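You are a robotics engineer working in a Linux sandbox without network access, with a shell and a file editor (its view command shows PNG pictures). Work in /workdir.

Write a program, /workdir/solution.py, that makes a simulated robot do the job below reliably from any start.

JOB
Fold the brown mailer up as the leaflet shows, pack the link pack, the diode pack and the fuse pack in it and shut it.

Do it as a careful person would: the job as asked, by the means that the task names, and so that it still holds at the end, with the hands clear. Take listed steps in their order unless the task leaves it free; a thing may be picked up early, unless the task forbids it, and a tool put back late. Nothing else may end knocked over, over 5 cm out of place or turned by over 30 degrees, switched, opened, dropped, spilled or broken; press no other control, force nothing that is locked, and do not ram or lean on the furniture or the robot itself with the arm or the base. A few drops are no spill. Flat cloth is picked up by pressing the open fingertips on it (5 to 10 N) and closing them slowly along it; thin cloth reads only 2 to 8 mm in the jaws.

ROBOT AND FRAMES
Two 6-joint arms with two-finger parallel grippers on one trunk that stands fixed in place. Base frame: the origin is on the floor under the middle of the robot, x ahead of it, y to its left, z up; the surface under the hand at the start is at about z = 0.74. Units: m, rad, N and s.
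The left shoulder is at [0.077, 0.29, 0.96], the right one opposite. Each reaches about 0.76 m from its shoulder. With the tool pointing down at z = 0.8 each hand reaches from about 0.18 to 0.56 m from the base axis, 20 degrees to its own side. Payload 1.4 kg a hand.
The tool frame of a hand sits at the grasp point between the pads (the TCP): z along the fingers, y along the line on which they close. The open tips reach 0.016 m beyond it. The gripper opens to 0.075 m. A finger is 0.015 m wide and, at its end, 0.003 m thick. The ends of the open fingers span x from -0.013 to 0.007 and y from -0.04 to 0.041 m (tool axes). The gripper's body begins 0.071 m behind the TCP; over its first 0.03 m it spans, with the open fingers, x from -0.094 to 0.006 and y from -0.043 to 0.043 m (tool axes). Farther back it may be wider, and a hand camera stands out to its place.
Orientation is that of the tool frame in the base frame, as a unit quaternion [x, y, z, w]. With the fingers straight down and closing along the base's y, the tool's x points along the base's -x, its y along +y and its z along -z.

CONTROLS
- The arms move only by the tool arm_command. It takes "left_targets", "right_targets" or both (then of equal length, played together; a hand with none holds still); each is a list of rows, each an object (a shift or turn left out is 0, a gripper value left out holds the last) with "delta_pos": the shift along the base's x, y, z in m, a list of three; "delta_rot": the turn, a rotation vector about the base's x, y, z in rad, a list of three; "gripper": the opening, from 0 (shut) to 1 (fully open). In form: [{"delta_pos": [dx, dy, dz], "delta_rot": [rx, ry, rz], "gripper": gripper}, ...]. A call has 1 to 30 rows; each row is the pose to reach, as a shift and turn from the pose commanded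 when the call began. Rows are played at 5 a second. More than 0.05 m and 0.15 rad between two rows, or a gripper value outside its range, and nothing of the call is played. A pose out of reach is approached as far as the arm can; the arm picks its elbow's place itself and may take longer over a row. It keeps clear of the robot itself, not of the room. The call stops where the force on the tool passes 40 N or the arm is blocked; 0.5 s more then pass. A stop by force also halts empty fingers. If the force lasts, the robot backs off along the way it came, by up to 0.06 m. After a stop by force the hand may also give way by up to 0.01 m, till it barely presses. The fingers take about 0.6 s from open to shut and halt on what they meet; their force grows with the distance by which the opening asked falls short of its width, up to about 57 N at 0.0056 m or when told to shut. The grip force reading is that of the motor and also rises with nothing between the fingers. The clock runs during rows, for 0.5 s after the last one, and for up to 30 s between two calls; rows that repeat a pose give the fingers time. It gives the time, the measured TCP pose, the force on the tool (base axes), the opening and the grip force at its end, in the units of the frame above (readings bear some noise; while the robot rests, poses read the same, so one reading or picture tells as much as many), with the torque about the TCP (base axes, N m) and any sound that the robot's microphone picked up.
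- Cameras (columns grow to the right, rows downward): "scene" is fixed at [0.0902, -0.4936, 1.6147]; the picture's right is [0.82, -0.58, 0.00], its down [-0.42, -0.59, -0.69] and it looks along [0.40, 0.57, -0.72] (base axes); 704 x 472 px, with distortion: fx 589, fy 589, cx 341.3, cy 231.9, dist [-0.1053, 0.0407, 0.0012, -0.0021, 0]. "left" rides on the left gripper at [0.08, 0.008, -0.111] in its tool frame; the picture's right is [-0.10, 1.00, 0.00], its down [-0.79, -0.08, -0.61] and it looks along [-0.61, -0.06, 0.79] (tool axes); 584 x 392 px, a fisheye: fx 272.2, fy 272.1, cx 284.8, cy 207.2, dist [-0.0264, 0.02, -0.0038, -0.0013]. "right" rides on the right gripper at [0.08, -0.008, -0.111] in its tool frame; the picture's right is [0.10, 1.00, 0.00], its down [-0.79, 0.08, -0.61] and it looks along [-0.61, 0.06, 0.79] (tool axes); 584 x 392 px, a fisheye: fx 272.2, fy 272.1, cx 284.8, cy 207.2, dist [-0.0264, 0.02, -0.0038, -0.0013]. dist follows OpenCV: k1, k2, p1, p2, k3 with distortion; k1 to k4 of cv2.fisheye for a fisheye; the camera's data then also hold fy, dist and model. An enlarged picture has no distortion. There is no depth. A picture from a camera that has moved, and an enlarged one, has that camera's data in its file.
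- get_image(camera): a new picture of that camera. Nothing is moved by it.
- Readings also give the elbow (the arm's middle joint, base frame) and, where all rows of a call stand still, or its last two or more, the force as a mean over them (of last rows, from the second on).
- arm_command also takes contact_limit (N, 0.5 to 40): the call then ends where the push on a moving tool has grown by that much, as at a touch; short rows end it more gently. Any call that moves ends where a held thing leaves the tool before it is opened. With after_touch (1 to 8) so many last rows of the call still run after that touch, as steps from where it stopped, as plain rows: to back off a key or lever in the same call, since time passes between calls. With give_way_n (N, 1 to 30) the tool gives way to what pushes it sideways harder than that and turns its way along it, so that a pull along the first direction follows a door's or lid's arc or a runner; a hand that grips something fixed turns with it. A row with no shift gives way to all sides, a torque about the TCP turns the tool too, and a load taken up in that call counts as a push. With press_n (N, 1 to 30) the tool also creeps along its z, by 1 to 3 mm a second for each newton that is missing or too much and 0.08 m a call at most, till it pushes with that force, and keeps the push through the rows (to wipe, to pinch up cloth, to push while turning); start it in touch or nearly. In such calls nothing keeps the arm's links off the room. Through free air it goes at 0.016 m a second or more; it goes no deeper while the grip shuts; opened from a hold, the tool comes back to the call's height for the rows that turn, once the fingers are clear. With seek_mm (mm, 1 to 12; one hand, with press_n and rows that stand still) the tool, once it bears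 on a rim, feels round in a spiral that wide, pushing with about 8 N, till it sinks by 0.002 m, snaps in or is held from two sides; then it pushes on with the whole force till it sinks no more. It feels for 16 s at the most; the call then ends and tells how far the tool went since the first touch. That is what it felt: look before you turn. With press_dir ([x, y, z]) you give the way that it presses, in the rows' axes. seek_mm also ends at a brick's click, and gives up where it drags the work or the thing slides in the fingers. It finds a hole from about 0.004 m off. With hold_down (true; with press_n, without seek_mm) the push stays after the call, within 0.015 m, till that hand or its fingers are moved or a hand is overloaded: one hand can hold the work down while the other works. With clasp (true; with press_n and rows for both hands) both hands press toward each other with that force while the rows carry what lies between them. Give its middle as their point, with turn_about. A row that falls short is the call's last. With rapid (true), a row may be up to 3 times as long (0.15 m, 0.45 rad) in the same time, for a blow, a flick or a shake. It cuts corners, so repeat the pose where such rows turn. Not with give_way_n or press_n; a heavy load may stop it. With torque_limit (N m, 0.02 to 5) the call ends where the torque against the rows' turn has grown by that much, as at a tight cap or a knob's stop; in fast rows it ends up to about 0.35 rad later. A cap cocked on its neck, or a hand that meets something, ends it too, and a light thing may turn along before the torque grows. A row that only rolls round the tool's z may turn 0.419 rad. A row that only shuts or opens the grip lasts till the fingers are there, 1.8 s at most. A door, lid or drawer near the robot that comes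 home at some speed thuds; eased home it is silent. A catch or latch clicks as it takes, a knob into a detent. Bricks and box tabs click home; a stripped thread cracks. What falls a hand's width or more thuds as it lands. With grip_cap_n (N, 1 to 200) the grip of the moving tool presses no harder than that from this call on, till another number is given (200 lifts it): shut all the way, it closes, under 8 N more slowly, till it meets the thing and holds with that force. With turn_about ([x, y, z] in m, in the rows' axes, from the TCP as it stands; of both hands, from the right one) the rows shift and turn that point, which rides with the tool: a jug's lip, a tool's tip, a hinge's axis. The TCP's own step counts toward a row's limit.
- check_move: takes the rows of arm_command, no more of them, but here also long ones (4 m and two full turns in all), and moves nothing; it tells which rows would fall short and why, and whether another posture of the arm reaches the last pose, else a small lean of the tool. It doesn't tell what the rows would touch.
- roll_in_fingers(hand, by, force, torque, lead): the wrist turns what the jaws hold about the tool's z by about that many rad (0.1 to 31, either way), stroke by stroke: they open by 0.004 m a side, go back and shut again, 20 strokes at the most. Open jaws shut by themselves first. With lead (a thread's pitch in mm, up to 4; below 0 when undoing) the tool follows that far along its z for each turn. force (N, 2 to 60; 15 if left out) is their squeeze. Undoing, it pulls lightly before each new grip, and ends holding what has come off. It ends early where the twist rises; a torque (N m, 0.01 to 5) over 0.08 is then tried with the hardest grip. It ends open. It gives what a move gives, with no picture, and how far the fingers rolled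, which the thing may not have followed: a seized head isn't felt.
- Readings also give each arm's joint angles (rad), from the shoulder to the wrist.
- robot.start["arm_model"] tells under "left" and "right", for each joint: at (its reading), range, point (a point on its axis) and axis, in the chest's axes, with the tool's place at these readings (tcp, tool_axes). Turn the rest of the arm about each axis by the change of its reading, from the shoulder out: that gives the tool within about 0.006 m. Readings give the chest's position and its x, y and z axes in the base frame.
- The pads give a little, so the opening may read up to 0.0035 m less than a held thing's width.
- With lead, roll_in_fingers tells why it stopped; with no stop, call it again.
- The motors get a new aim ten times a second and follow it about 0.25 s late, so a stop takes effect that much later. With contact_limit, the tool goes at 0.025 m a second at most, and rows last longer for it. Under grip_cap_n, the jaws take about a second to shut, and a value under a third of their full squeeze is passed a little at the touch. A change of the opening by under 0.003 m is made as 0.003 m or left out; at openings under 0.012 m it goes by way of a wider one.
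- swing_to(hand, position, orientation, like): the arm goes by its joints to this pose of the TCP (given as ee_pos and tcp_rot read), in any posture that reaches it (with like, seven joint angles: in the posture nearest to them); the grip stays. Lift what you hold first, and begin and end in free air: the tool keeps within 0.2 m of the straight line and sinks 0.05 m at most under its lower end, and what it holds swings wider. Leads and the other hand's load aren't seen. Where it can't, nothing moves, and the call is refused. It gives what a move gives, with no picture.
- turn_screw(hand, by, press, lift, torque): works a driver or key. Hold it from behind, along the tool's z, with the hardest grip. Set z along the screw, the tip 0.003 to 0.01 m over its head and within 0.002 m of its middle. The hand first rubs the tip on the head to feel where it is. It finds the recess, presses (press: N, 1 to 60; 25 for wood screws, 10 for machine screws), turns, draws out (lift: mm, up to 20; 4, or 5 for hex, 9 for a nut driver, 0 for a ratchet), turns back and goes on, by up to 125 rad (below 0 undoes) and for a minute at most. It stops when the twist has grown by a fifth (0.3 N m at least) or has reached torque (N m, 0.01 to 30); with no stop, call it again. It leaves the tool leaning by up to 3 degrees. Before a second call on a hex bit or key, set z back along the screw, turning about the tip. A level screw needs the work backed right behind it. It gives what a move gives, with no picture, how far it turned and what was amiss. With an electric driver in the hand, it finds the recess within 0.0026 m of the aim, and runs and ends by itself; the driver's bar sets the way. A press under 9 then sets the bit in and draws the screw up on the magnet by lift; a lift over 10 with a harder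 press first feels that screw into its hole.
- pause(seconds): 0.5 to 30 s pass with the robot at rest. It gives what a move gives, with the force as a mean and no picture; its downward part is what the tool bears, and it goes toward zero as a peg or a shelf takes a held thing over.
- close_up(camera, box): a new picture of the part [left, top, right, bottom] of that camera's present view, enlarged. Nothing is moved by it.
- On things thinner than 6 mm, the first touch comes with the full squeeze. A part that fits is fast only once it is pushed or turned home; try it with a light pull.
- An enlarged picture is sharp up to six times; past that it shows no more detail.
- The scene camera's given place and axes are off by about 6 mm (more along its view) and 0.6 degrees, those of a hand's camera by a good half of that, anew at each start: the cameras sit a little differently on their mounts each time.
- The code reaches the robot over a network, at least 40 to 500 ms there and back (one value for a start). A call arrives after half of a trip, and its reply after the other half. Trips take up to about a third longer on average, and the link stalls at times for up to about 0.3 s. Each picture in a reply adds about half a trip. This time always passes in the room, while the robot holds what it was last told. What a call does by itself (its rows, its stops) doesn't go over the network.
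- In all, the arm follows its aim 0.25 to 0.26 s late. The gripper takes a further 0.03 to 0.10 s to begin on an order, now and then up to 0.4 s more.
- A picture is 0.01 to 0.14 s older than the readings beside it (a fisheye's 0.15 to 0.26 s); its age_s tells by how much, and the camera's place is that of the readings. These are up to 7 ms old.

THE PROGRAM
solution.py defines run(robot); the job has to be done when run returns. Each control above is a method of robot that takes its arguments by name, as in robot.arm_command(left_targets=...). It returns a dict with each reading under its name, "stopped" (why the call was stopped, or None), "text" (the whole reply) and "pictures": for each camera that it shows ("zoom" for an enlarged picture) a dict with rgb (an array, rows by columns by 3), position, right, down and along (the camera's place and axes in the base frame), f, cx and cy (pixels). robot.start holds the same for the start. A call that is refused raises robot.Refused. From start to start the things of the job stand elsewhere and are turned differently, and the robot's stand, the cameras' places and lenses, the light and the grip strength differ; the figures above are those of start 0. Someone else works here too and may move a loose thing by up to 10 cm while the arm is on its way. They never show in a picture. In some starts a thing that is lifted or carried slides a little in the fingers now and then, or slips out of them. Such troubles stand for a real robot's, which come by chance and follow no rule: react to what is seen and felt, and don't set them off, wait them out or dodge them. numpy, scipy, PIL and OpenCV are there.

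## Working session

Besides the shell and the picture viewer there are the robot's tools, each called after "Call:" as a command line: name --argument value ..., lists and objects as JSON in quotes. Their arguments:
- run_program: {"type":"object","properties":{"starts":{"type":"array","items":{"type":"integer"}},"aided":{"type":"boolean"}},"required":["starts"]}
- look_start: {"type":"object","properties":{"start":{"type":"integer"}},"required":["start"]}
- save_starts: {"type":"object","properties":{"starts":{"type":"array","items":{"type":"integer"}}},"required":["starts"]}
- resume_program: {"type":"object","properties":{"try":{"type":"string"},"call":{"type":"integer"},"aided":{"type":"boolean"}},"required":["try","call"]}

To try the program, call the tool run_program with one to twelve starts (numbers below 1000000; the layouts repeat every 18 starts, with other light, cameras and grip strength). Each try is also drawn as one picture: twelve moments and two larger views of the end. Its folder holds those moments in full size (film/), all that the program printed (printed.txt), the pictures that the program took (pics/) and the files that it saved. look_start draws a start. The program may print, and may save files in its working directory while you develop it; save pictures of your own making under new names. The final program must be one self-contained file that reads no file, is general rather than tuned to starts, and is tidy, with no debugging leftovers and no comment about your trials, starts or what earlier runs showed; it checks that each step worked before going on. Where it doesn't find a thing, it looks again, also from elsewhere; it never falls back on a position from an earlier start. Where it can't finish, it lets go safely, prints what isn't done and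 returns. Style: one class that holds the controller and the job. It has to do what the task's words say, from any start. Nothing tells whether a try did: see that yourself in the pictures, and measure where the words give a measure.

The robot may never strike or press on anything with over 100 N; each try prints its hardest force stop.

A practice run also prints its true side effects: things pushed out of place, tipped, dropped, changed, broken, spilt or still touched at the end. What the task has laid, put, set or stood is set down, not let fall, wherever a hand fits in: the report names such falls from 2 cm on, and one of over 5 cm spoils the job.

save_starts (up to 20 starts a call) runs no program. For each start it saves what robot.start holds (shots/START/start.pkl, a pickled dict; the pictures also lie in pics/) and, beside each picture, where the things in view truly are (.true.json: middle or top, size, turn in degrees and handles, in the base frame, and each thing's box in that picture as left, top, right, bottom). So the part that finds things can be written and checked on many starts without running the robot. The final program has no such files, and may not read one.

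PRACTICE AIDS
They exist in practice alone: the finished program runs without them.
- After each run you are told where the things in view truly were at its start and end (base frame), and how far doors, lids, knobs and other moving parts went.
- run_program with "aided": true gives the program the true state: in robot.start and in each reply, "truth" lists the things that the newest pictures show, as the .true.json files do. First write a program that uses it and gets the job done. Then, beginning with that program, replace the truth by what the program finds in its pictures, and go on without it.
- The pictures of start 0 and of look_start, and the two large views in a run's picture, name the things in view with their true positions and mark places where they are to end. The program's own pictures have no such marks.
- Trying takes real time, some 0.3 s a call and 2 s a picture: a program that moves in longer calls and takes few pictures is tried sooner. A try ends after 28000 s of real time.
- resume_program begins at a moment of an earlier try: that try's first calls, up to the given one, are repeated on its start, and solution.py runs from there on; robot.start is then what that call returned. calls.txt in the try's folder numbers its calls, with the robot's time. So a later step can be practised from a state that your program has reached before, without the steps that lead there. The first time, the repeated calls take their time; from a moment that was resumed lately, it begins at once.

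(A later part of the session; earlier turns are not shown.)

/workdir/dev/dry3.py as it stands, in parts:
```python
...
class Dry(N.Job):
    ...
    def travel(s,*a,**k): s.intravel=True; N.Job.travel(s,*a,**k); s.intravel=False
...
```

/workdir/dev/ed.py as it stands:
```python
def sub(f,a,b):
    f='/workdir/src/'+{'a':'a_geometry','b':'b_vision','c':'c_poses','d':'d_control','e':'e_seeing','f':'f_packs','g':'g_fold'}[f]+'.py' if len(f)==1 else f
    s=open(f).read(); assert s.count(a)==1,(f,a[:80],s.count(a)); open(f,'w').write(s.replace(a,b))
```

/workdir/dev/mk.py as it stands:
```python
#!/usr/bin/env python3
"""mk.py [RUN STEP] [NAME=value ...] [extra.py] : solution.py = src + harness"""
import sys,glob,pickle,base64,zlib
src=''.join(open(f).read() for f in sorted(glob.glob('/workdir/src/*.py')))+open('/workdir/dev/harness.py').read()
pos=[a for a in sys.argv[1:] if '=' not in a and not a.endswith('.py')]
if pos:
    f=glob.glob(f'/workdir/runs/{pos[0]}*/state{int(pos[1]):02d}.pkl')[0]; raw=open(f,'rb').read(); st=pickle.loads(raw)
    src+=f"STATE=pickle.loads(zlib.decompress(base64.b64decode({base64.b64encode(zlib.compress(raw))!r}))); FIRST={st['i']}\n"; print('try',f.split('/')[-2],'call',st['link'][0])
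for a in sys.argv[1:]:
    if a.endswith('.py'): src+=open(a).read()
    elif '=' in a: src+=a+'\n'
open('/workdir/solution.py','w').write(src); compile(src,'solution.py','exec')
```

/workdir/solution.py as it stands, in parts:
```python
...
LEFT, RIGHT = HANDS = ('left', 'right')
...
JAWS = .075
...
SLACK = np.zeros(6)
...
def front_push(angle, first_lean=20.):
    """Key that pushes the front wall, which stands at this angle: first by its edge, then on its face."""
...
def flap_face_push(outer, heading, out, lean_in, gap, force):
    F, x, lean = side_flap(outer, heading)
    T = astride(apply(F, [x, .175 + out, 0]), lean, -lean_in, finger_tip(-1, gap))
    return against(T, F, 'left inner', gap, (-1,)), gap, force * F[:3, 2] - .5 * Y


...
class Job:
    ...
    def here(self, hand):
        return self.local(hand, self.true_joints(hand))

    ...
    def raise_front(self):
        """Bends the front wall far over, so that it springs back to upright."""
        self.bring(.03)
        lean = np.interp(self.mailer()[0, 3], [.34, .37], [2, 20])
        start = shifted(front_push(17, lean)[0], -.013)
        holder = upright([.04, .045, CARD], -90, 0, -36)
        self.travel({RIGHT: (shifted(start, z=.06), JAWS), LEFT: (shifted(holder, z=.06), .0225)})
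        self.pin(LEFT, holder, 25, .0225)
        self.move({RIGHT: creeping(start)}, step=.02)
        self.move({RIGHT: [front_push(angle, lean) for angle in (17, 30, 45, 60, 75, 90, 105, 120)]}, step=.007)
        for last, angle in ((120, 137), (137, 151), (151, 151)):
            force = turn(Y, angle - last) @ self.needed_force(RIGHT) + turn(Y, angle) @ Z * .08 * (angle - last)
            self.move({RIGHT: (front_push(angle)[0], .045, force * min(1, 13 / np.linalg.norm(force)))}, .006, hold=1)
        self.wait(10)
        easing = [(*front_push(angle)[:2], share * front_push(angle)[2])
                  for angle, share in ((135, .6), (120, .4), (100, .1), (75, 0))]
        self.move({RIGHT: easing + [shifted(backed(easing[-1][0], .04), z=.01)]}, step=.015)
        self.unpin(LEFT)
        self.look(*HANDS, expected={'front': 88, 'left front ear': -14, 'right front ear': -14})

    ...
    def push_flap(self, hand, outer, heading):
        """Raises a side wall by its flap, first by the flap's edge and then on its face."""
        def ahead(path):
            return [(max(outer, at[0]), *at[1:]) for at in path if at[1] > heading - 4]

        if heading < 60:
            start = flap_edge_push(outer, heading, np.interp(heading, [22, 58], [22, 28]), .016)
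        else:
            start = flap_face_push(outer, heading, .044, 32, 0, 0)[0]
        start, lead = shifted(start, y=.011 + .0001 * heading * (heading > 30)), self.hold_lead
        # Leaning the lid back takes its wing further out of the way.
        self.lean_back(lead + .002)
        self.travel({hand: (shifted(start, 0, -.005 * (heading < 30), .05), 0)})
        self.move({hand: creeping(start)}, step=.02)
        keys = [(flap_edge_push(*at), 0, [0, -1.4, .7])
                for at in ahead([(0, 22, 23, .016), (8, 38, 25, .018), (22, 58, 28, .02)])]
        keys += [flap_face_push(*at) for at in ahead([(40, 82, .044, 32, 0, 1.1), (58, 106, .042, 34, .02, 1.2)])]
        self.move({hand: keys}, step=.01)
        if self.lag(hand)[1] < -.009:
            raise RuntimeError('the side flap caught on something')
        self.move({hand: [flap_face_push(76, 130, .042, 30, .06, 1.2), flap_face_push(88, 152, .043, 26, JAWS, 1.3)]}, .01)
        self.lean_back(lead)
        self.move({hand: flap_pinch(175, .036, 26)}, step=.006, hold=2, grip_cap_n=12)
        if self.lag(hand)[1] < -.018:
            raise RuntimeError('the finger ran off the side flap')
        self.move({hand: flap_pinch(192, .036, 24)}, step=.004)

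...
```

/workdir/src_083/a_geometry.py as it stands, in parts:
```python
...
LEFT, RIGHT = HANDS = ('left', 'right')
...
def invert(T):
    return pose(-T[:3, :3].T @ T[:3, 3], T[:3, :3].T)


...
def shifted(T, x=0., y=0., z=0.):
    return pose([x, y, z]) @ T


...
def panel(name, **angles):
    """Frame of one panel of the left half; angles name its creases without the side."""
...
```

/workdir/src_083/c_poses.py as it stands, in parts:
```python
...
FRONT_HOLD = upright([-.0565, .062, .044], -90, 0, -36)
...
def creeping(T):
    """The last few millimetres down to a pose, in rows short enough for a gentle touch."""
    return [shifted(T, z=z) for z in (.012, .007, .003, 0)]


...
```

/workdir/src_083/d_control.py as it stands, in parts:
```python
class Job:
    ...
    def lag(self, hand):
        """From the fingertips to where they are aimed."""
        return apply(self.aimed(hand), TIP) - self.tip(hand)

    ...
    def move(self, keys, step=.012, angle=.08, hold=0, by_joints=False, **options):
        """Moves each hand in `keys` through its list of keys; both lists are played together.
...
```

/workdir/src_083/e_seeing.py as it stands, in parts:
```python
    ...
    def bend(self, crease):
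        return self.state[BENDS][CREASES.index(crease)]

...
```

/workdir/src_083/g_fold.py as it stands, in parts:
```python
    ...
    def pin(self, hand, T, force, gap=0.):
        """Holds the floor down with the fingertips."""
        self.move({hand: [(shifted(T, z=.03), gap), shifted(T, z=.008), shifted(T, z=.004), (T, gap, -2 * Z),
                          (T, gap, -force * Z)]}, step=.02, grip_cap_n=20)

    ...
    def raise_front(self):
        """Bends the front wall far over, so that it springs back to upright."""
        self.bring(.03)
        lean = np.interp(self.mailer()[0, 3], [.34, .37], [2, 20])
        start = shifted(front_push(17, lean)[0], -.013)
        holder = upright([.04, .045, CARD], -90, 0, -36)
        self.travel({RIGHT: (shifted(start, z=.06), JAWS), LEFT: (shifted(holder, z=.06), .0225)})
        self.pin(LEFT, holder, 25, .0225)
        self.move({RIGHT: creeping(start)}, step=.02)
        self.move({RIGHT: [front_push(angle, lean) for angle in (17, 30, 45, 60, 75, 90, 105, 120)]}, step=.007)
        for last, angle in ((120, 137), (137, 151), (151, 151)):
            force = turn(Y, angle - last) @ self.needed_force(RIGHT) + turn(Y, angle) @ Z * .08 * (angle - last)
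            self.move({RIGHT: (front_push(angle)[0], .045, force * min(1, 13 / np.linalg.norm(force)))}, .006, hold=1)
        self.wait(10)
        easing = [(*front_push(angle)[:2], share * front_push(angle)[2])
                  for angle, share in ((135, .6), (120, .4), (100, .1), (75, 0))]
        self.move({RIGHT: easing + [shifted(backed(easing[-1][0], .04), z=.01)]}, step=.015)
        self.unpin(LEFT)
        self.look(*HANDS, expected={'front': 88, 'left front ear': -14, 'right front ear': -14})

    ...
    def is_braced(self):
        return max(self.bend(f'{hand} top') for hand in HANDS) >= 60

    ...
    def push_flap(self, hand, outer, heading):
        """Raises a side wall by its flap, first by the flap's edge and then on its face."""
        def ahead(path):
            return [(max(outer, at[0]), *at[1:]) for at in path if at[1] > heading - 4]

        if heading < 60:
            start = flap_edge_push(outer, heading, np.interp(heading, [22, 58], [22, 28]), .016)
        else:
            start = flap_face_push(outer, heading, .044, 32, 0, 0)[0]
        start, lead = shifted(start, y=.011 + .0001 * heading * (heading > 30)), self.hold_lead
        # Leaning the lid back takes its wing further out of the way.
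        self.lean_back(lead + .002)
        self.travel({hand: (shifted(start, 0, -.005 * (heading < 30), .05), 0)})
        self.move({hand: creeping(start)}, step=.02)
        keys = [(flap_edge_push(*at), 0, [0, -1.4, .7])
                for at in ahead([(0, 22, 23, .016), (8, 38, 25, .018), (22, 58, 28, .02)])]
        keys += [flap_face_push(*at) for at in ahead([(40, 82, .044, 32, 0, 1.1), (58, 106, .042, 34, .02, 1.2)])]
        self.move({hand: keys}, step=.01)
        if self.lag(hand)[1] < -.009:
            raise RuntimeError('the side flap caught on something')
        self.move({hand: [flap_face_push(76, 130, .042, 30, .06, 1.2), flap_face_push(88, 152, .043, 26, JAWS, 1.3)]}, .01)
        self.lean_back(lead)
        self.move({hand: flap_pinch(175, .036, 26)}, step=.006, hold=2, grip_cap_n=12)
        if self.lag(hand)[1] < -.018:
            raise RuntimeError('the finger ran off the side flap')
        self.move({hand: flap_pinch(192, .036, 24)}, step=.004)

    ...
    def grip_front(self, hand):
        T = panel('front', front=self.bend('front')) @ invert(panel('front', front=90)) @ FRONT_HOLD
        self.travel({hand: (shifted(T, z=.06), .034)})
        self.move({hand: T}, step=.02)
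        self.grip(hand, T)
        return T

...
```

```bash
cd /workdir; cat src/e_seeing.py; sed -n 262,277p src/g_fold.py
```

```text
    # ------------------------------------------------------------------ seeing

    def view(self, hand):
        """A new picture of a hand's camera, with what is needed to place it."""
        picture = self.robot.get_image(camera=hand)['pictures'][hand]
        joints = inverse(hand, read_camera(picture) @ invert(self.mount[hand]))[0]
        return dict(prepare(picture, self.greys[hand]), hand=hand, mount=self.mount[hand],
                    joints=self.true_joints(hand, joints) - self.offsets(hand))

    def mailer(self):
        return on_table(*self.state[PLACE])

    def bend(self, crease):
        return self.state[BENDS][CREASES.index(crease)]

    def assume(self, angles):
        self.state[BENDS][[CREASES.index(crease) for crease in angles]] = list(angles.values())

    def survey(self):
        """Finds the flat blank, calibrates both arms on it from several sides, and maps the table."""
        spread = np.r_[.03, .03, 6, np.full(len(CREASES), .5), ARM_SPREAD, ARM_SPREAD]
        for _ in range(3):
            views = []
            for x, y, z, *turned in SURVEY:
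                self.travel({hand: (upright([x, y, z], *turned), 0) for hand in HANDS}, hold=2)
                views += [self.view(hand) for hand in HANDS]
            start = np.zeros(UNKNOWNS)
            start[PLACE] = find_blank(views, start)
            state, _, agree, in_sight = fit(views, start, spread, REACHES)
            if (agree.sum(1) >= .6 * in_sight.sum(1)).all():
                break
        else:
            raise RuntimeError('the flat blank was not found')
        self.state, self.frame = state, on_table(*state[PLACE])
        for hand in HANDS:
            self.aim[hand] = self.aim[hand] + self.offsets(hand)
        self.packs = {name: find_pack(views, state, name) for name in PACKS}
        obstacles = find_obstacles(views, state, [pack for pack in self.packs.values() if pack])
        self.obstacles = obstacles.astype(np.float32)
        self.walls = grown(cv2.erode(self.obstacles * (GRID[..., 0] > .25), np.ones((11, 11))), .06)

    def detour(self, hand, T):
        """For a pose behind the upright lid, the one by which the hand gets round the wing: a list of one or none."""
        x, y, _ = apply(sided(hand, invert(self.mailer()) @ self.frame) @ T, TIP)
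        return [shifted(T, y=.23 - y)] if self.is_braced() and x > .1 and y < .22 else []

    def rest(self, *hands, at=LOOKOUTS[0]):
        """Brings hands to where they are out of the way and see the mailer."""
        self.frame = self.site
        for hand in hands:
            for T in self.detour(hand, self.here(hand)):
                self.travel({hand: T})
        self.travel({hand: (at, 0, SLACK) for hand in hands}, hold=2)
        for hand in hands:
            for tolerance in (.007, .003):
                aimed, here = (forward(hand, joints)[0] for joints in (self.aim[hand], self.true_joints(hand)))
                if steps_between(shifted(aimed, z=.003), here, tolerance, .08) < 1:
                    break
                # In free air, such an error means that an earlier command fell short.
                self.command[hand] = moved_alike(self.command[hand], shifted(aimed, z=.003), here)
                self.travel({hand: [shifted(at, .02, .01, .04), at]}, hold=2)
        self.frame = self.mailer()

    def look(self, *hands, expected=()):
        """Finds the mailer with these hands' cameras, from one lookout after another."""
        views = []
        for lookout in LOOKOUTS:
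            self.rest(*hands, at=lookout)
            views += [self.view(hand) for hand in hands]
            if self.locate(views[-2 * len(hands):], dict(expected)):
                break
        else:
            raise RuntimeError('the mailer was not recognised')
        if self.holder and self.held != 'wing':
            self.straighten()

    def locate(self, views, expected, enough=RECOGNISED):
        """Finds the mailer and its creases' angles anew, if it can; expected gives those that a step has changed."""
        state, self.agreement = refit(views, self.state, expected)
        if self.agreement >= enough:
            self.state, self.frame = state, on_table(*state[PLACE])
        return self.agreement >= enough

            self.hold_lid(OTHER[hand])
        self.grip_from_side(hand, self.lid_grip(.162, .083, 122))
        self.take_hold(hand, 'lid', wing_grip(88, 0, .162, .083, 122), [-3, 0, -18], -.001)
        self.shift_tray(.016)

    def roll_side(self, hand):
        """Raises a side wall, from wherever it stands, rolls its flap over the ears and locks it."""
        self.hold_lid(OTHER[hand])
        outer, flap = self.bend(f'{hand} outer'), self.bend(f'{hand} top') + self.bend(f'{hand} inner')
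        if self.attempt and outer < 8 and flap < 45:
            # A back ear that is not quite in lies on the wall and keeps it down.
            self.fold_back_ear(hand)
        if (self.attempt or hand == RIGHT) and outer < 38:
            self.bend_wing_back(hand)
        if outer < 38 and flap < 42:
            self.push_flap(hand, outer, outer + flap)
```

```bash
cd /workdir; cat > /tmp/e1.py <<'EOF'
exec(open('/workdir/dev/ed.py').read())
sub('g', """        start, lead = shifted(start, y=.011 + .0001 * heading * (heading > 30)), self.hold_lead
""", """        clearance = .0125 + .0025 * self.attempt + .0001 * heading * (heading > 30)
        start, lead = shifted(start, y=clearance), self.hold_lead
""")
sub('g', """        self.travel({hand: (shifted(start, 0, -.005 * (heading < 30), .05), 0)})
        self.move({hand: creeping(start)}, step=.02)
""", """        self.travel({hand: (shifted(start, 0, -.005 * (heading < 30), .05), 0)})
        self.move({hand: creeping(shifted(start, y=np.clip(self.lag(hand)[1], -.002, .006)))}, step=.02)
""")
sub('g', "self.pin(LEFT, holder, 25, .0225)", "self.pin(LEFT, holder, 22, .0225)")
sub('g', """        T = panel('front', front=self.bend('front')) @ invert(panel('front', front=90)) @ FRONT_HOLD
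""", """        front = 89 if self.is_braced() else self.bend('front')
        T = panel('front', front=front) @ invert(panel('front', front=90)) @ FRONT_HOLD
""")
EOF
python3 /tmp/e1.py; cat src/f_packs.py
```

```text
    # ------------------------------------------------------------------ the table and the packs

    def drag(self, keys, shifts, force, pull):
        """Presses fingertips on a flat thing and, if it is there, draws each of them over the table by its shift."""
        self.move({hand: [(shifted(T, z=.008), 0), shifted(T, z=.004), (T, 0, -2 * Z), (T, 0, -force * Z)]
                   for hand, T in keys.items()}, step=.015)
        if all(self.tip(hand)[2] > apply(T, TIP)[2] - .007 for hand, T in keys.items()):
            ends = {hand: self.tip(hand) + shifts[hand] for hand in keys}
            pushes = {hand: pull * unit(shifts[hand]) - force * Z for hand in keys}
            self.move({hand: [(T, 0, pushes[hand]), shifted(T, *shifts[hand])] for hand, T in keys.items()}, step=.008)
            for _ in range(2):
                self.move({hand: shifted(self.aimed(hand), *np.clip(ends[hand] - self.tip(hand), -.015, .015)[:2])
                           for hand in keys}, step=.008)
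        self.move({hand: [(self.here(hand), 0, SLACK), shifted(self.here(hand), z=.06)] for hand in keys}, .015, hold=3)

    def pack_cells(self, *names):
        packs = [self.packs[name] for name in names if self.packs[name]]
        return drawn([placed([footprint(size)], *place)[0] for *place, size in packs])

    def work_room(self, x, y):
        """The cells that the blank and the fingers need for folding at this place."""
        return drawn(placed([*BLANK, FLAP_ROOM, FORK_ROOM], x, y, 0) + placed([FLAP_ROOM], TRAY_X, y, 0))

    def choose_site(self):
        """Picks the place for folding: in easy reach of both arms and clear of other things."""
        obstacles, packs = self.obstacles * (GRID[..., 0] > .25), self.pack_cells(*PACKS)

        def cost(place):
            room = self.work_room(*place)
            crowded = (obstacles * np.maximum(room, drawn(placed([ELBOW_ROOM], *place, 0)))).sum()
            return crowded + .05 * (packs * room).sum() + 200 * np.linalg.norm(np.subtract(place, (.375, .055)))

        places = [(x, y) for x in np.arange(.34, .381, .004) for y in np.arange(.01, .091, .005)]
        self.site = on_table(*min(places, key=cost), 0)

    def clear_site(self):
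        """Slides the packs out of the blank's way and the fingers'."""
        self.choose_site()
        way = [place_of(blend(self.mailer(), self.site, share)) for share in np.linspace(0, 1, 8)]
        swept = [outline for place in way for outline in placed(BLANK, *place)] + placed([BEHIND_LID], *way[-1])
        room = np.maximum(self.work_room(*self.site[:2, 3]), drawn(swept))
        for _ in range(7):
            for name in PACKS:
                self.search(name)
            crowding = {name: (self.pack_cells(name) * room).sum() for name in PACKS}
            plans = [(*self.plan_slide(name, room), name) for name in PACKS if crowding[name] > 3]
            plans = [plan for plan in plans if plan[1] is not None]
            if not plans:
                return
            _, way, name = min(plans, key=lambda plan: plan[0])
            self.slide(name, *way)

    def hand_for(self, y):
        return LEFT if y > self.site[1, 3] else RIGHT

    def grasp(self, pack):
        """A base-frame pose in which the hand on its side can take a pack by its long sides, or None."""
        x, y, yaw, _ = pack
        hand = self.hand_for(y)
        poses = [on_table(x, y, yaw + flip) @ upright([.003, 0, .007], 0, 33) for flip in (0, 180)]
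        poses = [T for T in poses if self.reachable(hand, T) and self.reachable(hand, shifted(T, z=.07))
                 and SIGN[hand] * (apply(T, CAMERA)[1] - self.site[1, 3]) > .185]
        return max(poses, key=lambda T: inverse(hand, T)[1], default=None)

    def plan_slide(self, name, room):
        """Cost and way (hand, fingertip pose, shift) of the best slide of a pack off these cells and into reach."""
        x, y, yaw, size = self.packs[name]
        hand = self.hand_for(y)
        mailer = BLANK if self.bend('back') < 45 else [footprint((.15, .24))]
        others = self.pack_cells(*set(PACKS) - {name}) + drawn(placed(mailer, *self.state[PLACE]))
        shape = stamp(placed([footprint(size, .005)], 0, 0, yaw))
        bumps = covered(self.obstacles + .3 * others, shape)
        shifts = square_grid(.2, .008).reshape(-1, 2)
        paths = on_grid(bumps, np.linspace(0, 1, 25)[:, None, None] * shifts + [x, y])
        costs = (paths.max(0) + paths[-1] + .5 * on_grid(covered(room, shape), shifts + [x, y])
                 + 60 * np.linalg.norm(shifts, axis=1)
                 + 400 * np.maximum(0, np.linalg.norm(shifts + [x, y] - SHOULDER[hand][:2], axis=1) - .56))
        heading = np.arctan2(y - SHOULDER[hand][1], x - SHOULDER[hand][0]) / DEG
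        safe = np.maximum(0, np.array(size[:2]) / 2 - [.014, .017])
        near_end = placed([np.clip(-.1 * turn(Z, heading - yaw)[:2, 0], -safe, safe)], x, y, yaw)[0]
        presses = [on_table(*spot, heading) @ upright([0, 0, size[2]], 0, lean)
                   for spot in ((x, y), near_end) for lean in (10, 20, 0, 30, 38, -10, 45)]
        presses = [T for T in presses if self.reachable(hand, T) and self.reachable(hand, shifted(T, z=.07))]
        unreached = 5 if room.any() else 100
        best = (np.inf, None)
        for cost, shift in sorted(zip(costs, map(tuple, shifts))):
            if cost >= best[0]:
                break
            nearer = np.add(shift, .015 * unit(np.array(shift)))
            press = next((T for T in presses if self.reachable(hand, shifted(T, *shift))), None)
            if press is not None:
                cost += unreached * any(self.grasp((x + dx, y + dy, yaw, size)) is None for dx, dy in (shift, nearer))
                best = min(best, (cost, (hand, press, shift) if any(shift) else None), key=lambda plan: plan[0])
        return best

    def hover(self, hand, name, T, gap):
        """Goes over a pose at a pack and looks again; gives the pose as it now is, or None if the pack has gone."""
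        self.frame, before = pose([0, 0, TABLE]), self.packs[name]
        T = invert(self.frame) @ T
        high, low = (sided(hand, shifted(T, z=z)) for z in (np.clip(self.tip(hand)[2] - T[2, 3], .07, .14), .07))
        self.travel({hand: [(key, gap) for key in (*self.detour(hand, high), high, low)]}, hold=2)
        self.packs[name] = now = find_pack([self.view(hand)], self.state, name)
        if now is None or np.hypot(*np.subtract(now[:2], before[:2])) > .025:
            return None
        turned = (now[2] - before[2] + 90) % 180 - 90
        T = pose([*now[:2], 0], turn(Z, turned)) @ pose([-before[0], -before[1], 0]) @ T
        return sided(hand, T) if abs(turned) < 20 else None

    def slide(self, name, hand, press, shift):
        """Draws a pack over the table with the shut fingertips on its top."""
        T = self.hover(hand, name, press, 0)
        if T is not None:
            self.drag({hand: T}, {hand: np.array([shift[0], SIGN[hand] * shift[1], 0])}, 3, 1)
            self.packs[name] = find_pack([self.view(hand)], self.state, name)
        self.rest(hand)

    def search(self, name):
        """Looks for a pack whose place isn't known, from one spot after another."""
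        for T in SEARCH * 2:
            for hand in sorted(HANDS, key=lambda hand: -SIGN[hand] * SLOTS[name]):
                if self.packs[name]:
                    return
                self.frame = self.site
                self.travel({hand: (T, 0)}, hold=2)
                self.packs[name] = find_pack([self.view(hand)], self.state, name)
                self.rest(hand)
        if not self.packs[name]:
            raise RuntimeError(f'the {name} was not found')

    def is_packed(self, name):
        pack = self.packs[name]
        return pack and (np.abs(apply(invert(self.mailer()), [*pack[:2], TABLE])[:2]) < (.04, .085)).all()

    def pack(self, name):
        """Puts one pack in the tray and sees that it lies there."""
        self.let_go()
        for _ in range(10):
            if self.is_packed(name):
                return
            self.shift_tray(.05)
            if not self.packs[name]:
                self.search(name)
                continue
            grasp = self.grasp(self.packs[name])
            if grasp is None:
                way = self.plan_slide(name, np.zeros(GRID.shape[:2]))[1]
                if way is None:
                    break
                self.slide(name, *way)
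                continue
            hand = self.hand_for(self.packs[name][1])
            T = self.hover(hand, name, grasp, JAWS)
            try:
                if T is not None:
                    self.carry(hand, name, T)
            except RuntimeError:
                self.carrying = False
                self.withdraw(hand)
                self.packs[name] = find_pack([self.view(hand)], self.state, name)
            self.look(hand)
        raise RuntimeError(f'the {name} could not be packed')

    def holds_pack(self, hand):
        return .012 < self.gap(hand) < .052

    def carry(self, hand, name, T):
        """Takes a pack and lays it in the tray; if that fails time and again, it is put back."""
        frame = self.frame
        self.move({hand: [shifted(T, z=.03), shifted(T, z=.012), shifted(T, z=.005), T]}, step=.02)
        self.move({hand: (T, 0)}, hold=4, grip_cap_n=22)
        for _ in range(3):
            if not self.holds_pack(hand):
                raise RuntimeError('the pack is not in the grip')
            try:
                return self.lay_in(hand, name)
            except RuntimeError:
                self.wait(1)
        self.frame = frame
        self.travel({hand: [shifted(self.here(hand), z=.08), shifted(T, z=.1)]})
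        self.move({hand: [shifted(T, z=.012), shifted(T, z=.004)]}, step=.02)
        raise RuntimeError('the pack would not go in')

    def lay_in(self, hand, name):
        y = SIGN[hand] * SLOTS[name]
        end = astride([.007, y, .0125 + .076 * abs(y)], 33, 190 * y)
        self.carrying, self.frame = True, self.mailer()
        T = self.here(hand)
        self.move({hand: shifted(T, z=.04)}, step=.02)
        T = shifted(T, z=max(.04, .095 - apply(T, TIP)[2]))
        self.travel({hand: [T, *self.detour(hand, T), shifted(end, -.05, .2 - y, .095)]})
        if not self.locate([self.view(OTHER[hand])], {}):
            raise RuntimeError('the tray was not recognised')
        if not self.holds_pack(hand):
            raise RuntimeError('the pack has slipped out')
        self.travel({hand: shifted(end, -.03, -.3 * y, .095)})
        self.move({hand: [shifted(end, -.008, -.25 * y, .075), shifted(end, 0, -.15 * y, .025), shifted(end, z=.008),
                          end]}, step=.02, hold=1)
        self.carrying = False
        self.move({hand: (end, self.gap(hand) + .009)}, hold=2)
        self.move({hand: [shifted(end, z=.02), shifted(end, -.008, -.25 * y, .07), shifted(end, -.035, -.3 * y, .11)]},
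                  step=.025)
        self.travel({hand: (OVER_TRAY, JAWS)}, hold=2)
        self.packs[name] = find_pack([self.view(hand)], self.state, name)
```

```bash
cd /workdir; cat > /tmp/e2.py <<'EOF'
exec(open('/workdir/dev/ed.py').read())
sub('f', """        self.move({hand: [(self.here(hand), 0, SLACK), shifted(self.here(hand), z=.06)] for hand in keys}, .015, hold=3)
""", """        self.move({hand: [(self.here(hand), 0, SLACK), shifted(self.here(hand), z=.06)] for hand in keys},
                  step=.015, hold=3)
""")
sub('g', """            self.move({RIGHT: (front_push(angle)[0], .045, force * min(1, 13 / np.linalg.norm(force)))}, .006, hold=1)
""", """            force *= min(1, 13 / np.linalg.norm(force))
            self.move({RIGHT: (front_push(angle)[0], .045, force)}, step=.006, hold=1)
""")
sub('g', """        self.move({hand: [flap_face_push(76, 130, .042, 30, .06, 1.2), flap_face_push(88, 152, .043, 26, JAWS, 1.3)]}, .01)
""", """        self.move({hand: [flap_face_push(76, 130, .042, 30, .06, 1.2), flap_face_push(88, 152, .043, 26, JAWS, 1.3)]},
                  step=.01)
""")
EOF
python3 /tmp/e2.py; python3 dev/mk.py; timeout 500 python3 dev/dry3.py 0 2>&1 | grep -vE "table|deck|wall" | tail -15; cat src/*.py > solution.py; python3 -m pyflakes solution.py 2>&1 | head; awk 'length>122' solution.py | wc -l; rm -rf src_084; cp -r src src_084
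```

```text
  slide diode pack [ 0.61 -0.18 57.  ] [ 0.    -0.056] right lean 30
  site [0.368 0.065]
t 697 calls 268
python3.13: No module named pyflakes
1
```

Call:
run_program --starts '[144,145,146,147,148,149,150,151,152,153,154,155]'

```text
start 144: the program ran to its end; ended at 809 s after 402 calls; force stops 1, the hardest at 40 N; side effects: none; picture: runs/084_start144/film.png
truly, at the start (base frame, m): brown mailer middle [0.42, 0.045, 0.741], turned -96.0 degrees; link pack middle [0.505, -0.244, 0.748], turned 4.0 degrees; brown mailer inside top [0.424, 0.045, 0.743], turned -96.0 degrees; diode pack middle [0.607, -0.185, 0.748], turned 57.0 degrees; fuse pack middle [0.552, 0.317, 0.748], turned -154.0 degrees; brown mailer front wall middle [0.332, 0.054, 0.741], turned to 0.0 degrees (shut 90.0, open 0.0); brown mailer left front ear middle [0.346, 0.178, 0.741], turned to -0.0 degrees (shut 90.0, open 0.0); two-stud strip middle [0.36, -0.405, 0.745], turned -5.0 degrees; brown mailer left outer wall middle [0.434, 0.181, 0.741], turned to -0.0 degrees (shut 90.0, open 0.0); brown mailer left wall top middle [0.438, 0.216, 0.741], turned to 0.0 degrees (shut 90.0, open 0.0); orange riser middle [0.45, -0.4, 0.745], turned -86.0 degrees; three-stud strip middle [0.4, -0.35, 0.745], turned 1.0 degrees; brown mailer right front ear middle [0.321, -0.07, 0.741], turned to -0.0 degrees (shut 90.0, open 0.0); brown mailer left inner wall middle [0.441, 0.251, 0.741], turned to 0.0 degrees (shut 90.0, open 0.0); beige fuse middle [0.415, -0.715, 0.745], turned -2.0 degrees; brown mailer back wall middle [0.509, 0.036, 0.741], turned to -0.0 degrees (shut 90.0, open 0.0)
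truly, at the end (base frame, m): brown mailer left wall top middle [0.391, 0.166, 0.807], turned to 89.7 degrees (shut 90.0, open 0.0); brown mailer right wall top middle [0.403, -0.034, 0.807], turned to 85.5 degrees (shut 90.0, open 0.0); brown mailer left outer wall middle [0.391, 0.169, 0.774], turned to 89.6 degrees (shut 90.0, open 0.0); brown mailer right outer wall middle [0.403, -0.038, 0.774], turned to 89.6 degrees (shut 90.0, open 0.0); brown mailer left inner wall middle [0.391, 0.162, 0.775], turned to 89.7 degrees (shut 90.0, open 0.0); brown mailer left lid wing middle [0.393, 0.157, 0.78], turned to 92.0 degrees (shut 90.0, open 0.0); brown mailer right inner wall middle [0.403, -0.03, 0.775], turned to 93.8 degrees (shut 90.0, open 0.0); brown mailer right lid wing middle [0.403, -0.024, 0.78], turned to 93.5 degrees (shut 90.0, open 0.0); four-stud strip middle [0.38, -0.3, 0.745], turned -3.0 degrees; brown mailer lid middle [0.397, 0.066, 0.804], turned to 91.3 degrees (shut 90.0, open 0.0); brown mailer front wall middle [0.34, 0.062, 0.774], turned to 89.2 degrees (shut 90.0, open 0.0); brown mailer tuck flap middle [0.343, 0.063, 0.773], turned to 88.4 degrees (shut 90.0, open 0.0); three-stud strip middle [0.4, -0.35, 0.745], turned 1.0 degrees; two-stud strip middle [0.36, -0.405, 0.745], turned -5.0 degrees; five-stud strip middle [0.55, -0.315, 0.745], turned 2.0 degrees; orange riser middle [0.45, -0.4, 0.745], turned -86.0 degrees
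truly, parts that move: brown mailer front wall turns from 90 (shut) to 0 (open) degrees: 0 at the start, 0 to 145.2 on the way, 89.2 at the end; brown mailer left front ear turns from 90 (shut) to 0 (open) degrees: -0 at the start, -23.9 to 150.6 on the way, 89.5 at the end; brown mailer left outer wall turns from 90 (shut) to 0 (open) degrees: -0 at the start, -0.1 to 90.4 on the way, 89.6 at the end; brown mailer left wall top turns from 90 (shut) to 0 (open) degrees: 0 at the start, -0.6 to 90.9 on the way, 89.7 at the end; brown mailer right front ear turns from 90 (shut) to 0 (open) degrees: -0 at the start, -23.9 to 148.9 on the way, 89.5 at the end; brown mailer left inner wall turns from 90 (shut) to 0 (open) degrees: 0 at the start, 0 to 134.5 on the way, 89.7 at the end; brown mailer back wall turns from 90 (shut) to 0 (open) degrees: -0 at the start, -0.1 to 91.2 on the way, 91.2 at the end; brown mailer right wall top turns from 90 (shut) to 0 (open) degrees: 0 at the start, -0.8 to 86.1 on the way, 85.5 at the end
Setback: stopped in row 4 (right hand): the force on the tool passed its limit at 40 N (the readings are from after the stop); the commanded pose is now the measured one

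start 145: the program ran to its end; ended at 926 s after 412 calls; force stops 0; side effects: none; picture: runs/084_start145/film.png
truly, at the start (base frame, m): brown mailer middle [0.272, -0.003, 0.741], turned -69.0 degrees; link pack middle [0.581, -0.307, 0.748], turned -126.0 degrees; brown mailer inside top [0.276, -0.001, 0.743], turned -69.0 degrees; diode pack middle [0.511, -0.189, 0.748], turned 24.0 degrees; fuse pack middle [0.488, 0.261, 0.748], turned 121.0 degrees; brown mailer right wall top middle [0.333, -0.164, 0.741], turned to 0.0 degrees (shut 90.0, open 0.0); brown mailer right inner wall middle [0.345, -0.197, 0.741], turned to 0.0 degrees (shut 90.0, open 0.0); brown mailer right outer wall middle [0.32, -0.13, 0.741], turned to -0.0 degrees (shut 90.0, open 0.0); brown mailer back wall middle [0.356, 0.029, 0.741], turned to -0.0 degrees (shut 90.0, open 0.0); brown mailer left back ear middle [0.31, 0.145, 0.741], turned to 0.0 degrees (shut 90.0, open 0.0); brown mailer right back ear middle [0.398, -0.089, 0.741], turned to 0.0 degrees (shut 90.0, open 0.0); brown mailer left lid wing middle [0.396, 0.168, 0.741], turned to 0.0 degrees (shut 90.0, open 0.0); brown mailer left outer wall middle [0.224, 0.124, 0.741], turned to -0.0 degrees (shut 90.0, open 0.0); brown mailer lid middle [0.437, 0.06, 0.741], turned to -0.0 degrees (shut 90.0, open 0.0); brown mailer right front ear middle [0.234, -0.151, 0.741], turned to -0.0 degrees (shut 90.0, open 0.0); brown mailer left wall top middle [0.212, 0.158, 0.741], turned to 0.0 degrees (shut 90.0, open 0.0)
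truly, at the end (base frame, m): brown mailer right wall top middle [0.406, -0.054, 0.807], turned to 89.4 degrees (shut 90.0, open 0.0); brown mailer left wall top middle [0.401, 0.146, 0.807], turned to 89.1 degrees (shut 90.0, open 0.0); brown mailer right outer wall middle [0.406, -0.057, 0.774], turned to 89.6 degrees (shut 90.0, open 0.0); brown mailer right inner wall middle [0.405, -0.05, 0.775], turned to 90.0 degrees (shut 90.0, open 0.0); brown mailer right lid wing middle [0.406, -0.044, 0.78], turned to 92.8 degrees (shut 90.0, open 0.0); brown mailer left outer wall middle [0.401, 0.15, 0.774], turned to 89.6 degrees (shut 90.0, open 0.0); brown mailer left inner wall middle [0.402, 0.143, 0.775], turned to 90.3 degrees (shut 90.0, open 0.0); brown mailer left lid wing middle [0.403, 0.138, 0.78], turned to 91.9 degrees (shut 90.0, open 0.0); brown mailer lid middle [0.404, 0.046, 0.804], turned to 91.2 degrees (shut 90.0, open 0.0); brown mailer front wall middle [0.347, 0.045, 0.774], turned to 89.2 degrees (shut 90.0, open 0.0); brown mailer tuck flap middle [0.35, 0.045, 0.773], turned to 88.4 degrees (shut 90.0, open 0.0); four-stud strip middle [0.28, -0.35, 0.745], turned -3.0 degrees; brown mailer back wall middle [0.459, 0.047, 0.774], turned to 91.2 degrees (shut 90.0, open 0.0); five-stud strip middle [0.45, -0.365, 0.745], turned 2.0 degrees; three-stud strip middle [0.3, -0.4, 0.745], turned 1.0 degrees; orange riser middle [0.35, -0.45, 0.745], turned -86.0 degrees
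truly, parts that move: brown mailer right wall top turns from 90 (shut) to 0 (open) degrees: 0 at the start, -0.3 to 90.4 on the way, 89.4 at the end; brown mailer right inner wall turns from 90 (shut) to 0 (open) degrees: 0 at the start, 0 to 136 on the way, 90 at the end; brown mailer right outer wall turns from 90 (shut) to 0 (open) degrees: -0 at the start, -0.1 to 90.5 on the way, 89.6 at the end; brown mailer back wall turns from 90 (shut) to 0 (open) degrees: -0 at the start, -0.1 to 91.2 on the way, 91.2 at the end; brown mailer left back ear turns from 90 (shut) to 0 (open) degrees: 0 at the start, -0.1 to 150.1 on the way, 89.5 at the end; brown mailer right back ear turns from 90 (shut) to 0 (open) degrees: 0 at the start, -0.1 to 156.1 on the way, 89.5 at the end; brown mailer left lid wing turns from 90 (shut) to 0 (open) degrees: 0 at the start, -2 to 155.8 on the way, 91.9 at the end; brown mailer left outer wall turns from 90 (shut) to 0 (open) degrees: -0 at the start, -0.1 to 90.4 on the way, 89.6 at the end

start 146: the program ran to its end; ended at 1014 s after 485 calls; force stops 0; side effects: none; picture: runs/084_start146/film.png
truly, at the start (base frame, m): brown mailer middle [0.419, 0.091, 0.741], turned -120.0 degrees; link pack middle [0.435, -0.182, 0.748], turned 157.0 degrees; brown mailer inside top [0.422, 0.089, 0.743], turned -120.0 degrees; diode pack middle [0.638, -0.166, 0.748], turned 0.0 degrees; fuse pack middle [0.706, 0.369, 0.748], turned -11.0 degrees; brown mailer left front ear middle [0.404, 0.243, 0.741], turned to -0.0 degrees (shut 90.0, open 0.0); two-stud strip middle [0.36, -0.355, 0.745], turned -5.0 degrees; brown mailer front wall middle [0.342, 0.134, 0.741], turned to 0.0 degrees (shut 90.0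, open 0.0); brown mailer left outer wall middle [0.486, 0.209, 0.741], turned to -0.0 degrees (shut 90.0, open 0.0); brown mailer left wall top middle [0.504, 0.24, 0.741], turned to 0.0 degrees (shut 90.0, open 0.0); brown mailer left inner wall middle [0.521, 0.271, 0.741], turned to 0.0 degrees (shut 90.0, open 0.0); three-stud strip middle [0.4, -0.3, 0.745], turned 1.0 degrees; orange riser middle [0.45, -0.35, 0.745], turned -86.0 degrees; four-stud strip middle [0.38, -0.25, 0.745], turned -3.0 degrees; brown mailer left back ear middle [0.557, 0.156, 0.741], turned to 0.0 degrees (shut 90.0, open 0.0); brown mailer right front ear middle [0.281, 0.025, 0.741], turned to -0.0 degrees (shut 90.0, open 0.0)
truly, at the end (base frame, m): brown mailer right wall top middle [0.395, -0.018, 0.807], turned to 88.5 degrees (shut 90.0, open 0.0); brown mailer left wall top middle [0.389, 0.182, 0.807], turned to 84.9 degrees (shut 90.0, open 0.0); brown mailer right outer wall middle [0.395, -0.021, 0.774], turned to 89.6 degrees (shut 90.0, open 0.0); brown mailer right lid wing middle [0.396, -0.01, 0.78], turned to 89.1 degrees (shut 90.0, open 0.0); brown mailer right inner wall middle [0.395, -0.014, 0.775], turned to 90.9 degrees (shut 90.0, open 0.0); brown mailer left outer wall middle [0.389, 0.186, 0.774], turned to 89.6 degrees (shut 90.0, open 0.0); brown mailer left inner wall middle [0.389, 0.178, 0.775], turned to 94.5 degrees (shut 90.0, open 0.0); four-stud strip middle [0.379, -0.244, 0.745], turned -18.0 degrees; brown mailer lid middle [0.392, 0.082, 0.804], turned to 91.2 degrees (shut 90.0, open 0.0); three-stud strip middle [0.4, -0.3, 0.745], turned 1.0 degrees; brown mailer front wall middle [0.335, 0.08, 0.774], turned to 89.2 degrees (shut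 90.0, open 0.0); brown mailer tuck flap middle [0.338, 0.08, 0.773], turned to 88.4 degrees (shut 90.0, open 0.0); two-stud strip middle [0.36, -0.355, 0.745], turned -5.0 degrees; orange riser middle [0.45, -0.35, 0.745], turned -86.0 degrees; five-stud strip middle [0.55, -0.265, 0.745], turned 2.0 degrees; orange riser middle [0.54, -0.34, 0.745], turned -95.0 degrees
truly, parts that move: brown mailer left front ear turns from 90 (shut) to 0 (open) degrees: -0 at the start, -26 to 149.7 on the way, 89.5 at the end; brown mailer front wall turns from 90 (shut) to 0 (open) degrees: 0 at the start, 0 to 145.9 on the way, 89.2 at the end; brown mailer left outer wall turns from 90 (shut) to 0 (open) degrees: -0 at the start, -0.1 to 90.4 on the way, 89.6 at the end; brown mailer left wall top turns from 90 (shut) to 0 (open) degrees: 0 at the start, -0.1 to 85.8 on the way, 84.9 at the end; brown mailer left inner wall turns from 90 (shut) to 0 (open) degrees: 0 at the start, 0 to 135.2 on the way, 94.5 at the end; brown mailer left back ear turns from 90 (shut) to 0 (open) degrees: 0 at the start, 0 to 148.5 on the way, 89.5 at the end; brown mailer right front ear turns from 90 (shut) to 0 (open) degrees: -0 at the start, -26 to 149.4 on the way, 89.5 at the end; brown mailer right inner wall turns from 90 (shut) to 0 (open) degrees: 0 at the start, 0 to 136.6 on the way, 90.9 at the end

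start 147: the program ran to its end; ended at 974 s after 456 calls; force stops 0; side effects: none; picture: runs/084_start147/film.png
truly, at the start (base frame, m): brown mailer middle [0.341, 0.039, 0.741], turned -76.0 degrees; link pack middle [0.271, -0.219, 0.748], turned 149.0 degrees; brown mailer inside top [0.345, 0.04, 0.743], turned -76.0 degrees; diode pack middle [0.598, -0.239, 0.748], turned 1.0 degrees; fuse pack middle [0.443, 0.302, 0.748], turned -44.0 degrees; brown mailer left back ear middle [0.395, 0.181, 0.741], turned to 0.0 degrees (shut 90.0, open 0.0); brown mailer right inner wall middle [0.392, -0.162, 0.741], turned to 0.0 degrees (shut 90.0, open 0.0); brown mailer left outer wall middle [0.308, 0.17, 0.741], turned to -0.0 degrees (shut 90.0, open 0.0); brown mailer right wall top middle [0.383, -0.128, 0.741], turned to 0.0 degrees (shut 90.0, open 0.0); brown mailer left wall top middle [0.299, 0.205, 0.741], turned to 0.0 degrees (shut 90.0, open 0.0); brown mailer right outer wall middle [0.374, -0.093, 0.741], turned to -0.0 degrees (shut 90.0, open 0.0); brown mailer right front ear middle [0.287, -0.104, 0.741], turned to -0.0 degrees (shut 90.0, open 0.0); brown mailer left inner wall middle [0.29, 0.239, 0.741], turned to 0.0 degrees (shut 90.0, open 0.0); four-stud strip middle [0.33, -0.3, 0.745], turned -3.0 degrees; brown mailer back wall middle [0.427, 0.06, 0.741], turned to -0.0 degrees (shut 90.0, open 0.0); brown mailer left lid wing middle [0.484, 0.194, 0.741], turned to 0.0 degrees (shut 90.0, open 0.0)
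truly, at the end (base frame, m): brown mailer middle [0.385, 0.19, 0.741], turned -109.0 degrees; link pack middle [0.365, 0.132, 0.751], turned 163.0 degrees; brown mailer inside top [0.389, 0.189, 0.743], turned -109.0 degrees; diode pack middle [0.384, 0.183, 0.751], turned -17.0 degrees; fuse pack middle [0.403, 0.24, 0.751], turned -18.0 degrees; brown mailer tuck flap middle [0.393, 0.187, 0.914], turned to 80.6 degrees (shut 90.0, open 0.0); brown mailer left lid wing middle [0.437, 0.269, 0.857], turned to 91.5 degrees (shut 90.0, open 0.0); brown mailer left wall top middle [0.417, 0.285, 0.807], turned to 88.8 degrees (shut 90.0, open 0.0); brown mailer lid middle [0.43, 0.175, 0.861], turned to 9.4 degrees (shut 90.0, open 0.0); brown mailer front wall middle [0.332, 0.208, 0.774], turned to 89.8 degrees (shut 90.0, open 0.0); brown mailer left front ear middle [0.388, 0.295, 0.773], turned to 89.5 degrees (shut 90.0, open 0.0); brown mailer left inner wall middle [0.416, 0.281, 0.775], turned to 90.6 degrees (shut 90.0, open 0.0); brown mailer left outer wall middle [0.418, 0.288, 0.774], turned to 89.6 degrees (shut 90.0, open 0.0); brown mailer back wall middle [0.438, 0.172, 0.774], turned to 90.2 degrees (shut 90.0, open 0.0); brown mailer right wall top middle [0.353, 0.095, 0.807], turned to 86.4 degrees (shut 90.0, open 0.0); brown mailer right lid wing middle [0.382, 0.072, 0.859], turned to 30.2 degrees (shut 90.0, open 0.0)
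truly, parts that move: brown mailer left back ear turns from 90 (shut) to 0 (open) degrees: 0 at the start, 0 to 155.3 on the way, 89.5 at the end; brown mailer right inner wall turns from 90 (shut) to 0 (open) degrees: 0 at the start, 0 to 136.9 on the way, 92.9 at the end; brown mailer left outer wall turns from 90 (shut) to 0 (open) degrees: -0 at the start, -0.1 to 90.4 on the way, 89.6 at the end; brown mailer right wall top turns from 90 (shut) to 0 (open) degrees: 0 at the start, -0.9 to 88.8 on the way, 86.4 at the end; brown mailer left wall top turns from 90 (shut) to 0 (open) degrees: 0 at the start, -0.1 to 91.2 on the way, 88.8 at the end; brown mailer right outer wall turns from 90 (shut) to 0 (open) degrees: -0 at the start, -0.1 to 90.5 on the way, 89.6 at the end; brown mailer right front ear turns from 90 (shut) to 0 (open) degrees: -0 at the start, -25.2 to 150.5 on the way, 89.5 at the end; brown mailer left inner wall turns from 90 (shut) to 0 (open) degrees: 0 at the start, 0 to 134.9 on the way, 90.6 at the end
Setback: the right wing did not stay folded
Setback: the lid caught on the tray
Setback: the grip missed the card
Setback: the grip missed the card
Setback: the grip missed the card
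Stopped: the grip missed the card. Not done: shut the lid

start 148: the program ran to its end; ended at 901 s after 407 calls; force stops 0; side effects: none; picture: runs/084_start148/film.png
truly, at the start (base frame, m): brown mailer middle [0.346, 0.033, 0.741], turned -117.0 degrees; link pack middle [0.377, -0.234, 0.748], turned -134.0 degrees; brown mailer inside top [0.349, 0.031, 0.743], turned -117.0 degrees; diode pack middle [0.509, -0.245, 0.748], turned 23.0 degrees; fuse pack middle [0.454, 0.343, 0.748], turned 64.0 degrees; brown mailer right wall top middle [0.267, -0.12, 0.741], turned to 0.0 degrees (shut 90.0, open 0.0); brown mailer right inner wall middle [0.251, -0.152, 0.741], turned to 0.0 degrees (shut 90.0, open 0.0); brown mailer right outer wall middle [0.284, -0.088, 0.741], turned to -0.0 degrees (shut 90.0, open 0.0); brown mailer front wall middle [0.266, 0.073, 0.741], turned to 0.0 degrees (shut 90.0, open 0.0); brown mailer right back ear middle [0.367, -0.118, 0.741], turned to 0.0 degrees (shut 90.0, open 0.0); brown mailer left front ear middle [0.324, 0.184, 0.741], turned to -0.0 degrees (shut 90.0, open 0.0); brown mailer left outer wall middle [0.407, 0.154, 0.741], turned to -0.0 degrees (shut 90.0, open 0.0); brown mailer left wall top middle [0.424, 0.186, 0.741], turned to 0.0 degrees (shut 90.0, open 0.0); brown mailer right front ear middle [0.211, -0.039, 0.741], turned to -0.0 degrees (shut 90.0, open 0.0); brown mailer right lid wing middle [0.45, -0.151, 0.741], turned to 0.0 degrees (shut 90.0, open 0.0); brown mailer back wall middle [0.425, -0.008, 0.741], turned to -0.0 degrees (shut 90.0, open 0.0)
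truly, at the end (base frame, m): brown mailer right wall top middle [0.394, -0.056, 0.807], turned to 89.8 degrees (shut 90.0, open 0.0); brown mailer left wall top middle [0.384, 0.144, 0.807], turned to 89.4 degrees (shut 90.0, open 0.0); brown mailer right outer wall middle [0.394, -0.059, 0.774], turned to 89.6 degrees (shut 90.0, open 0.0); brown mailer right lid wing middle [0.395, -0.047, 0.78], turned to 91.1 degrees (shut 90.0, open 0.0); brown mailer right inner wall middle [0.394, -0.052, 0.775], turned to 89.5 degrees (shut 90.0, open 0.0); brown mailer left outer wall middle [0.384, 0.147, 0.774], turned to 89.6 degrees (shut 90.0, open 0.0); brown mailer left inner wall middle [0.384, 0.14, 0.775], turned to 89.9 degrees (shut 90.0, open 0.0); brown mailer left lid wing middle [0.385, 0.134, 0.78], turned to 94.0 degrees (shut 90.0, open 0.0); brown mailer lid middle [0.389, 0.044, 0.804], turned to 91.2 degrees (shut 90.0, open 0.0); brown mailer front wall middle [0.332, 0.041, 0.774], turned to 89.3 degrees (shut 90.0, open 0.0); brown mailer tuck flap middle [0.335, 0.041, 0.773], turned to 88.5 degrees (shut 90.0, open 0.0); four-stud strip middle [0.28, -0.35, 0.745], turned -3.0 degrees; five-stud strip middle [0.45, -0.365, 0.745], turned 2.0 degrees; three-stud strip middle [0.3, -0.4, 0.745], turned 1.0 degrees; orange riser middle [0.35, -0.45, 0.745], turned -86.0 degrees; orange riser middle [0.44, -0.44, 0.745], turned -95.0 degrees
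truly, parts that move: brown mailer right wall top turns from 90 (shut) to 0 (open) degrees: 0 at the start, -0.9 to 90.7 on the way, 89.8 at the end; brown mailer right inner wall turns from 90 (shut) to 0 (open) degrees: 0 at the start, 0 to 136.5 on the way, 89.5 at the end; brown mailer right outer wall turns from 90 (shut) to 0 (open) degrees: -0 at the start, -0.1 to 90.4 on the way, 89.6 at the end; brown mailer front wall turns from 90 (shut) to 0 (open) degrees: 0 at the start, 0 to 144.7 on the way, 89.3 at the end; brown mailer right back ear turns from 90 (shut) to 0 (open) degrees: 0 at the start, 0 to 156.5 on the way, 89.5 at the end; brown mailer left front ear turns from 90 (shut) to 0 (open) degrees: -0 at the start, -22.6 to 149.8 on the way, 89.5 at the end; brown mailer left outer wall turns from 90 (shut) to 0 (open) degrees: -0 at the start, -0.1 to 90.4 on the way, 89.6 at the end; brown mailer left wall top turns from 90 (shut) to 0 (open) degrees: 0 at the start, -0.1 to 90.9 on the way, 89.4 at the end

start 149: the program ran to its end; ended at 300 s after 155 calls; force stops 0; side effects: none; picture: runs/084_start149/film.png
truly, at the start (base frame, m): brown mailer middle [0.335, 0.168, 0.741], turned -119.0 degrees; link pack middle [0.397, -0.195, 0.748], turned 27.0 degrees; brown mailer inside top [0.338, 0.166, 0.743], turned -119.0 degrees; diode pack middle [0.577, -0.182, 0.748], turned 30.0 degrees; fuse pack middle [0.563, 0.372, 0.748], turned 45.0 degrees; brown mailer front wall middle [0.257, 0.211, 0.741], turned to 0.0 degrees (shut 90.0, open 0.0); brown mailer right inner wall middle [0.234, -0.013, 0.741], turned to 0.0 degrees (shut 90.0, open 0.0); brown mailer left outer wall middle [0.401, 0.287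, 0.741], turned to -0.0 degrees (shut 90.0, open 0.0); brown mailer right wall top middle [0.251, 0.018, 0.741], turned to 0.0 degrees (shut 90.0, open 0.0); brown mailer back wall middle [0.413, 0.125, 0.741], turned to -0.0 degrees (shut 90.0, open 0.0); brown mailer left front ear middle [0.319, 0.32, 0.741], turned to -0.0 degrees (shut 90.0, open 0.0); brown mailer right outer wall middle [0.269, 0.049, 0.741], turned to -0.0 degrees (shut 90.0, open 0.0); brown mailer right back ear middle [0.351, 0.016, 0.741], turned to 0.0 degrees (shut 90.0, open 0.0); brown mailer left back ear middle [0.472, 0.234, 0.741], turned to 0.0 degrees (shut 90.0, open 0.0); brown mailer left wall top middle [0.419, 0.318, 0.741], turned to 0.0 degrees (shut 90.0, open 0.0); brown mailer right front ear middle [0.197, 0.102, 0.741], turned to -0.0 degrees (shut 90.0, open 0.0)
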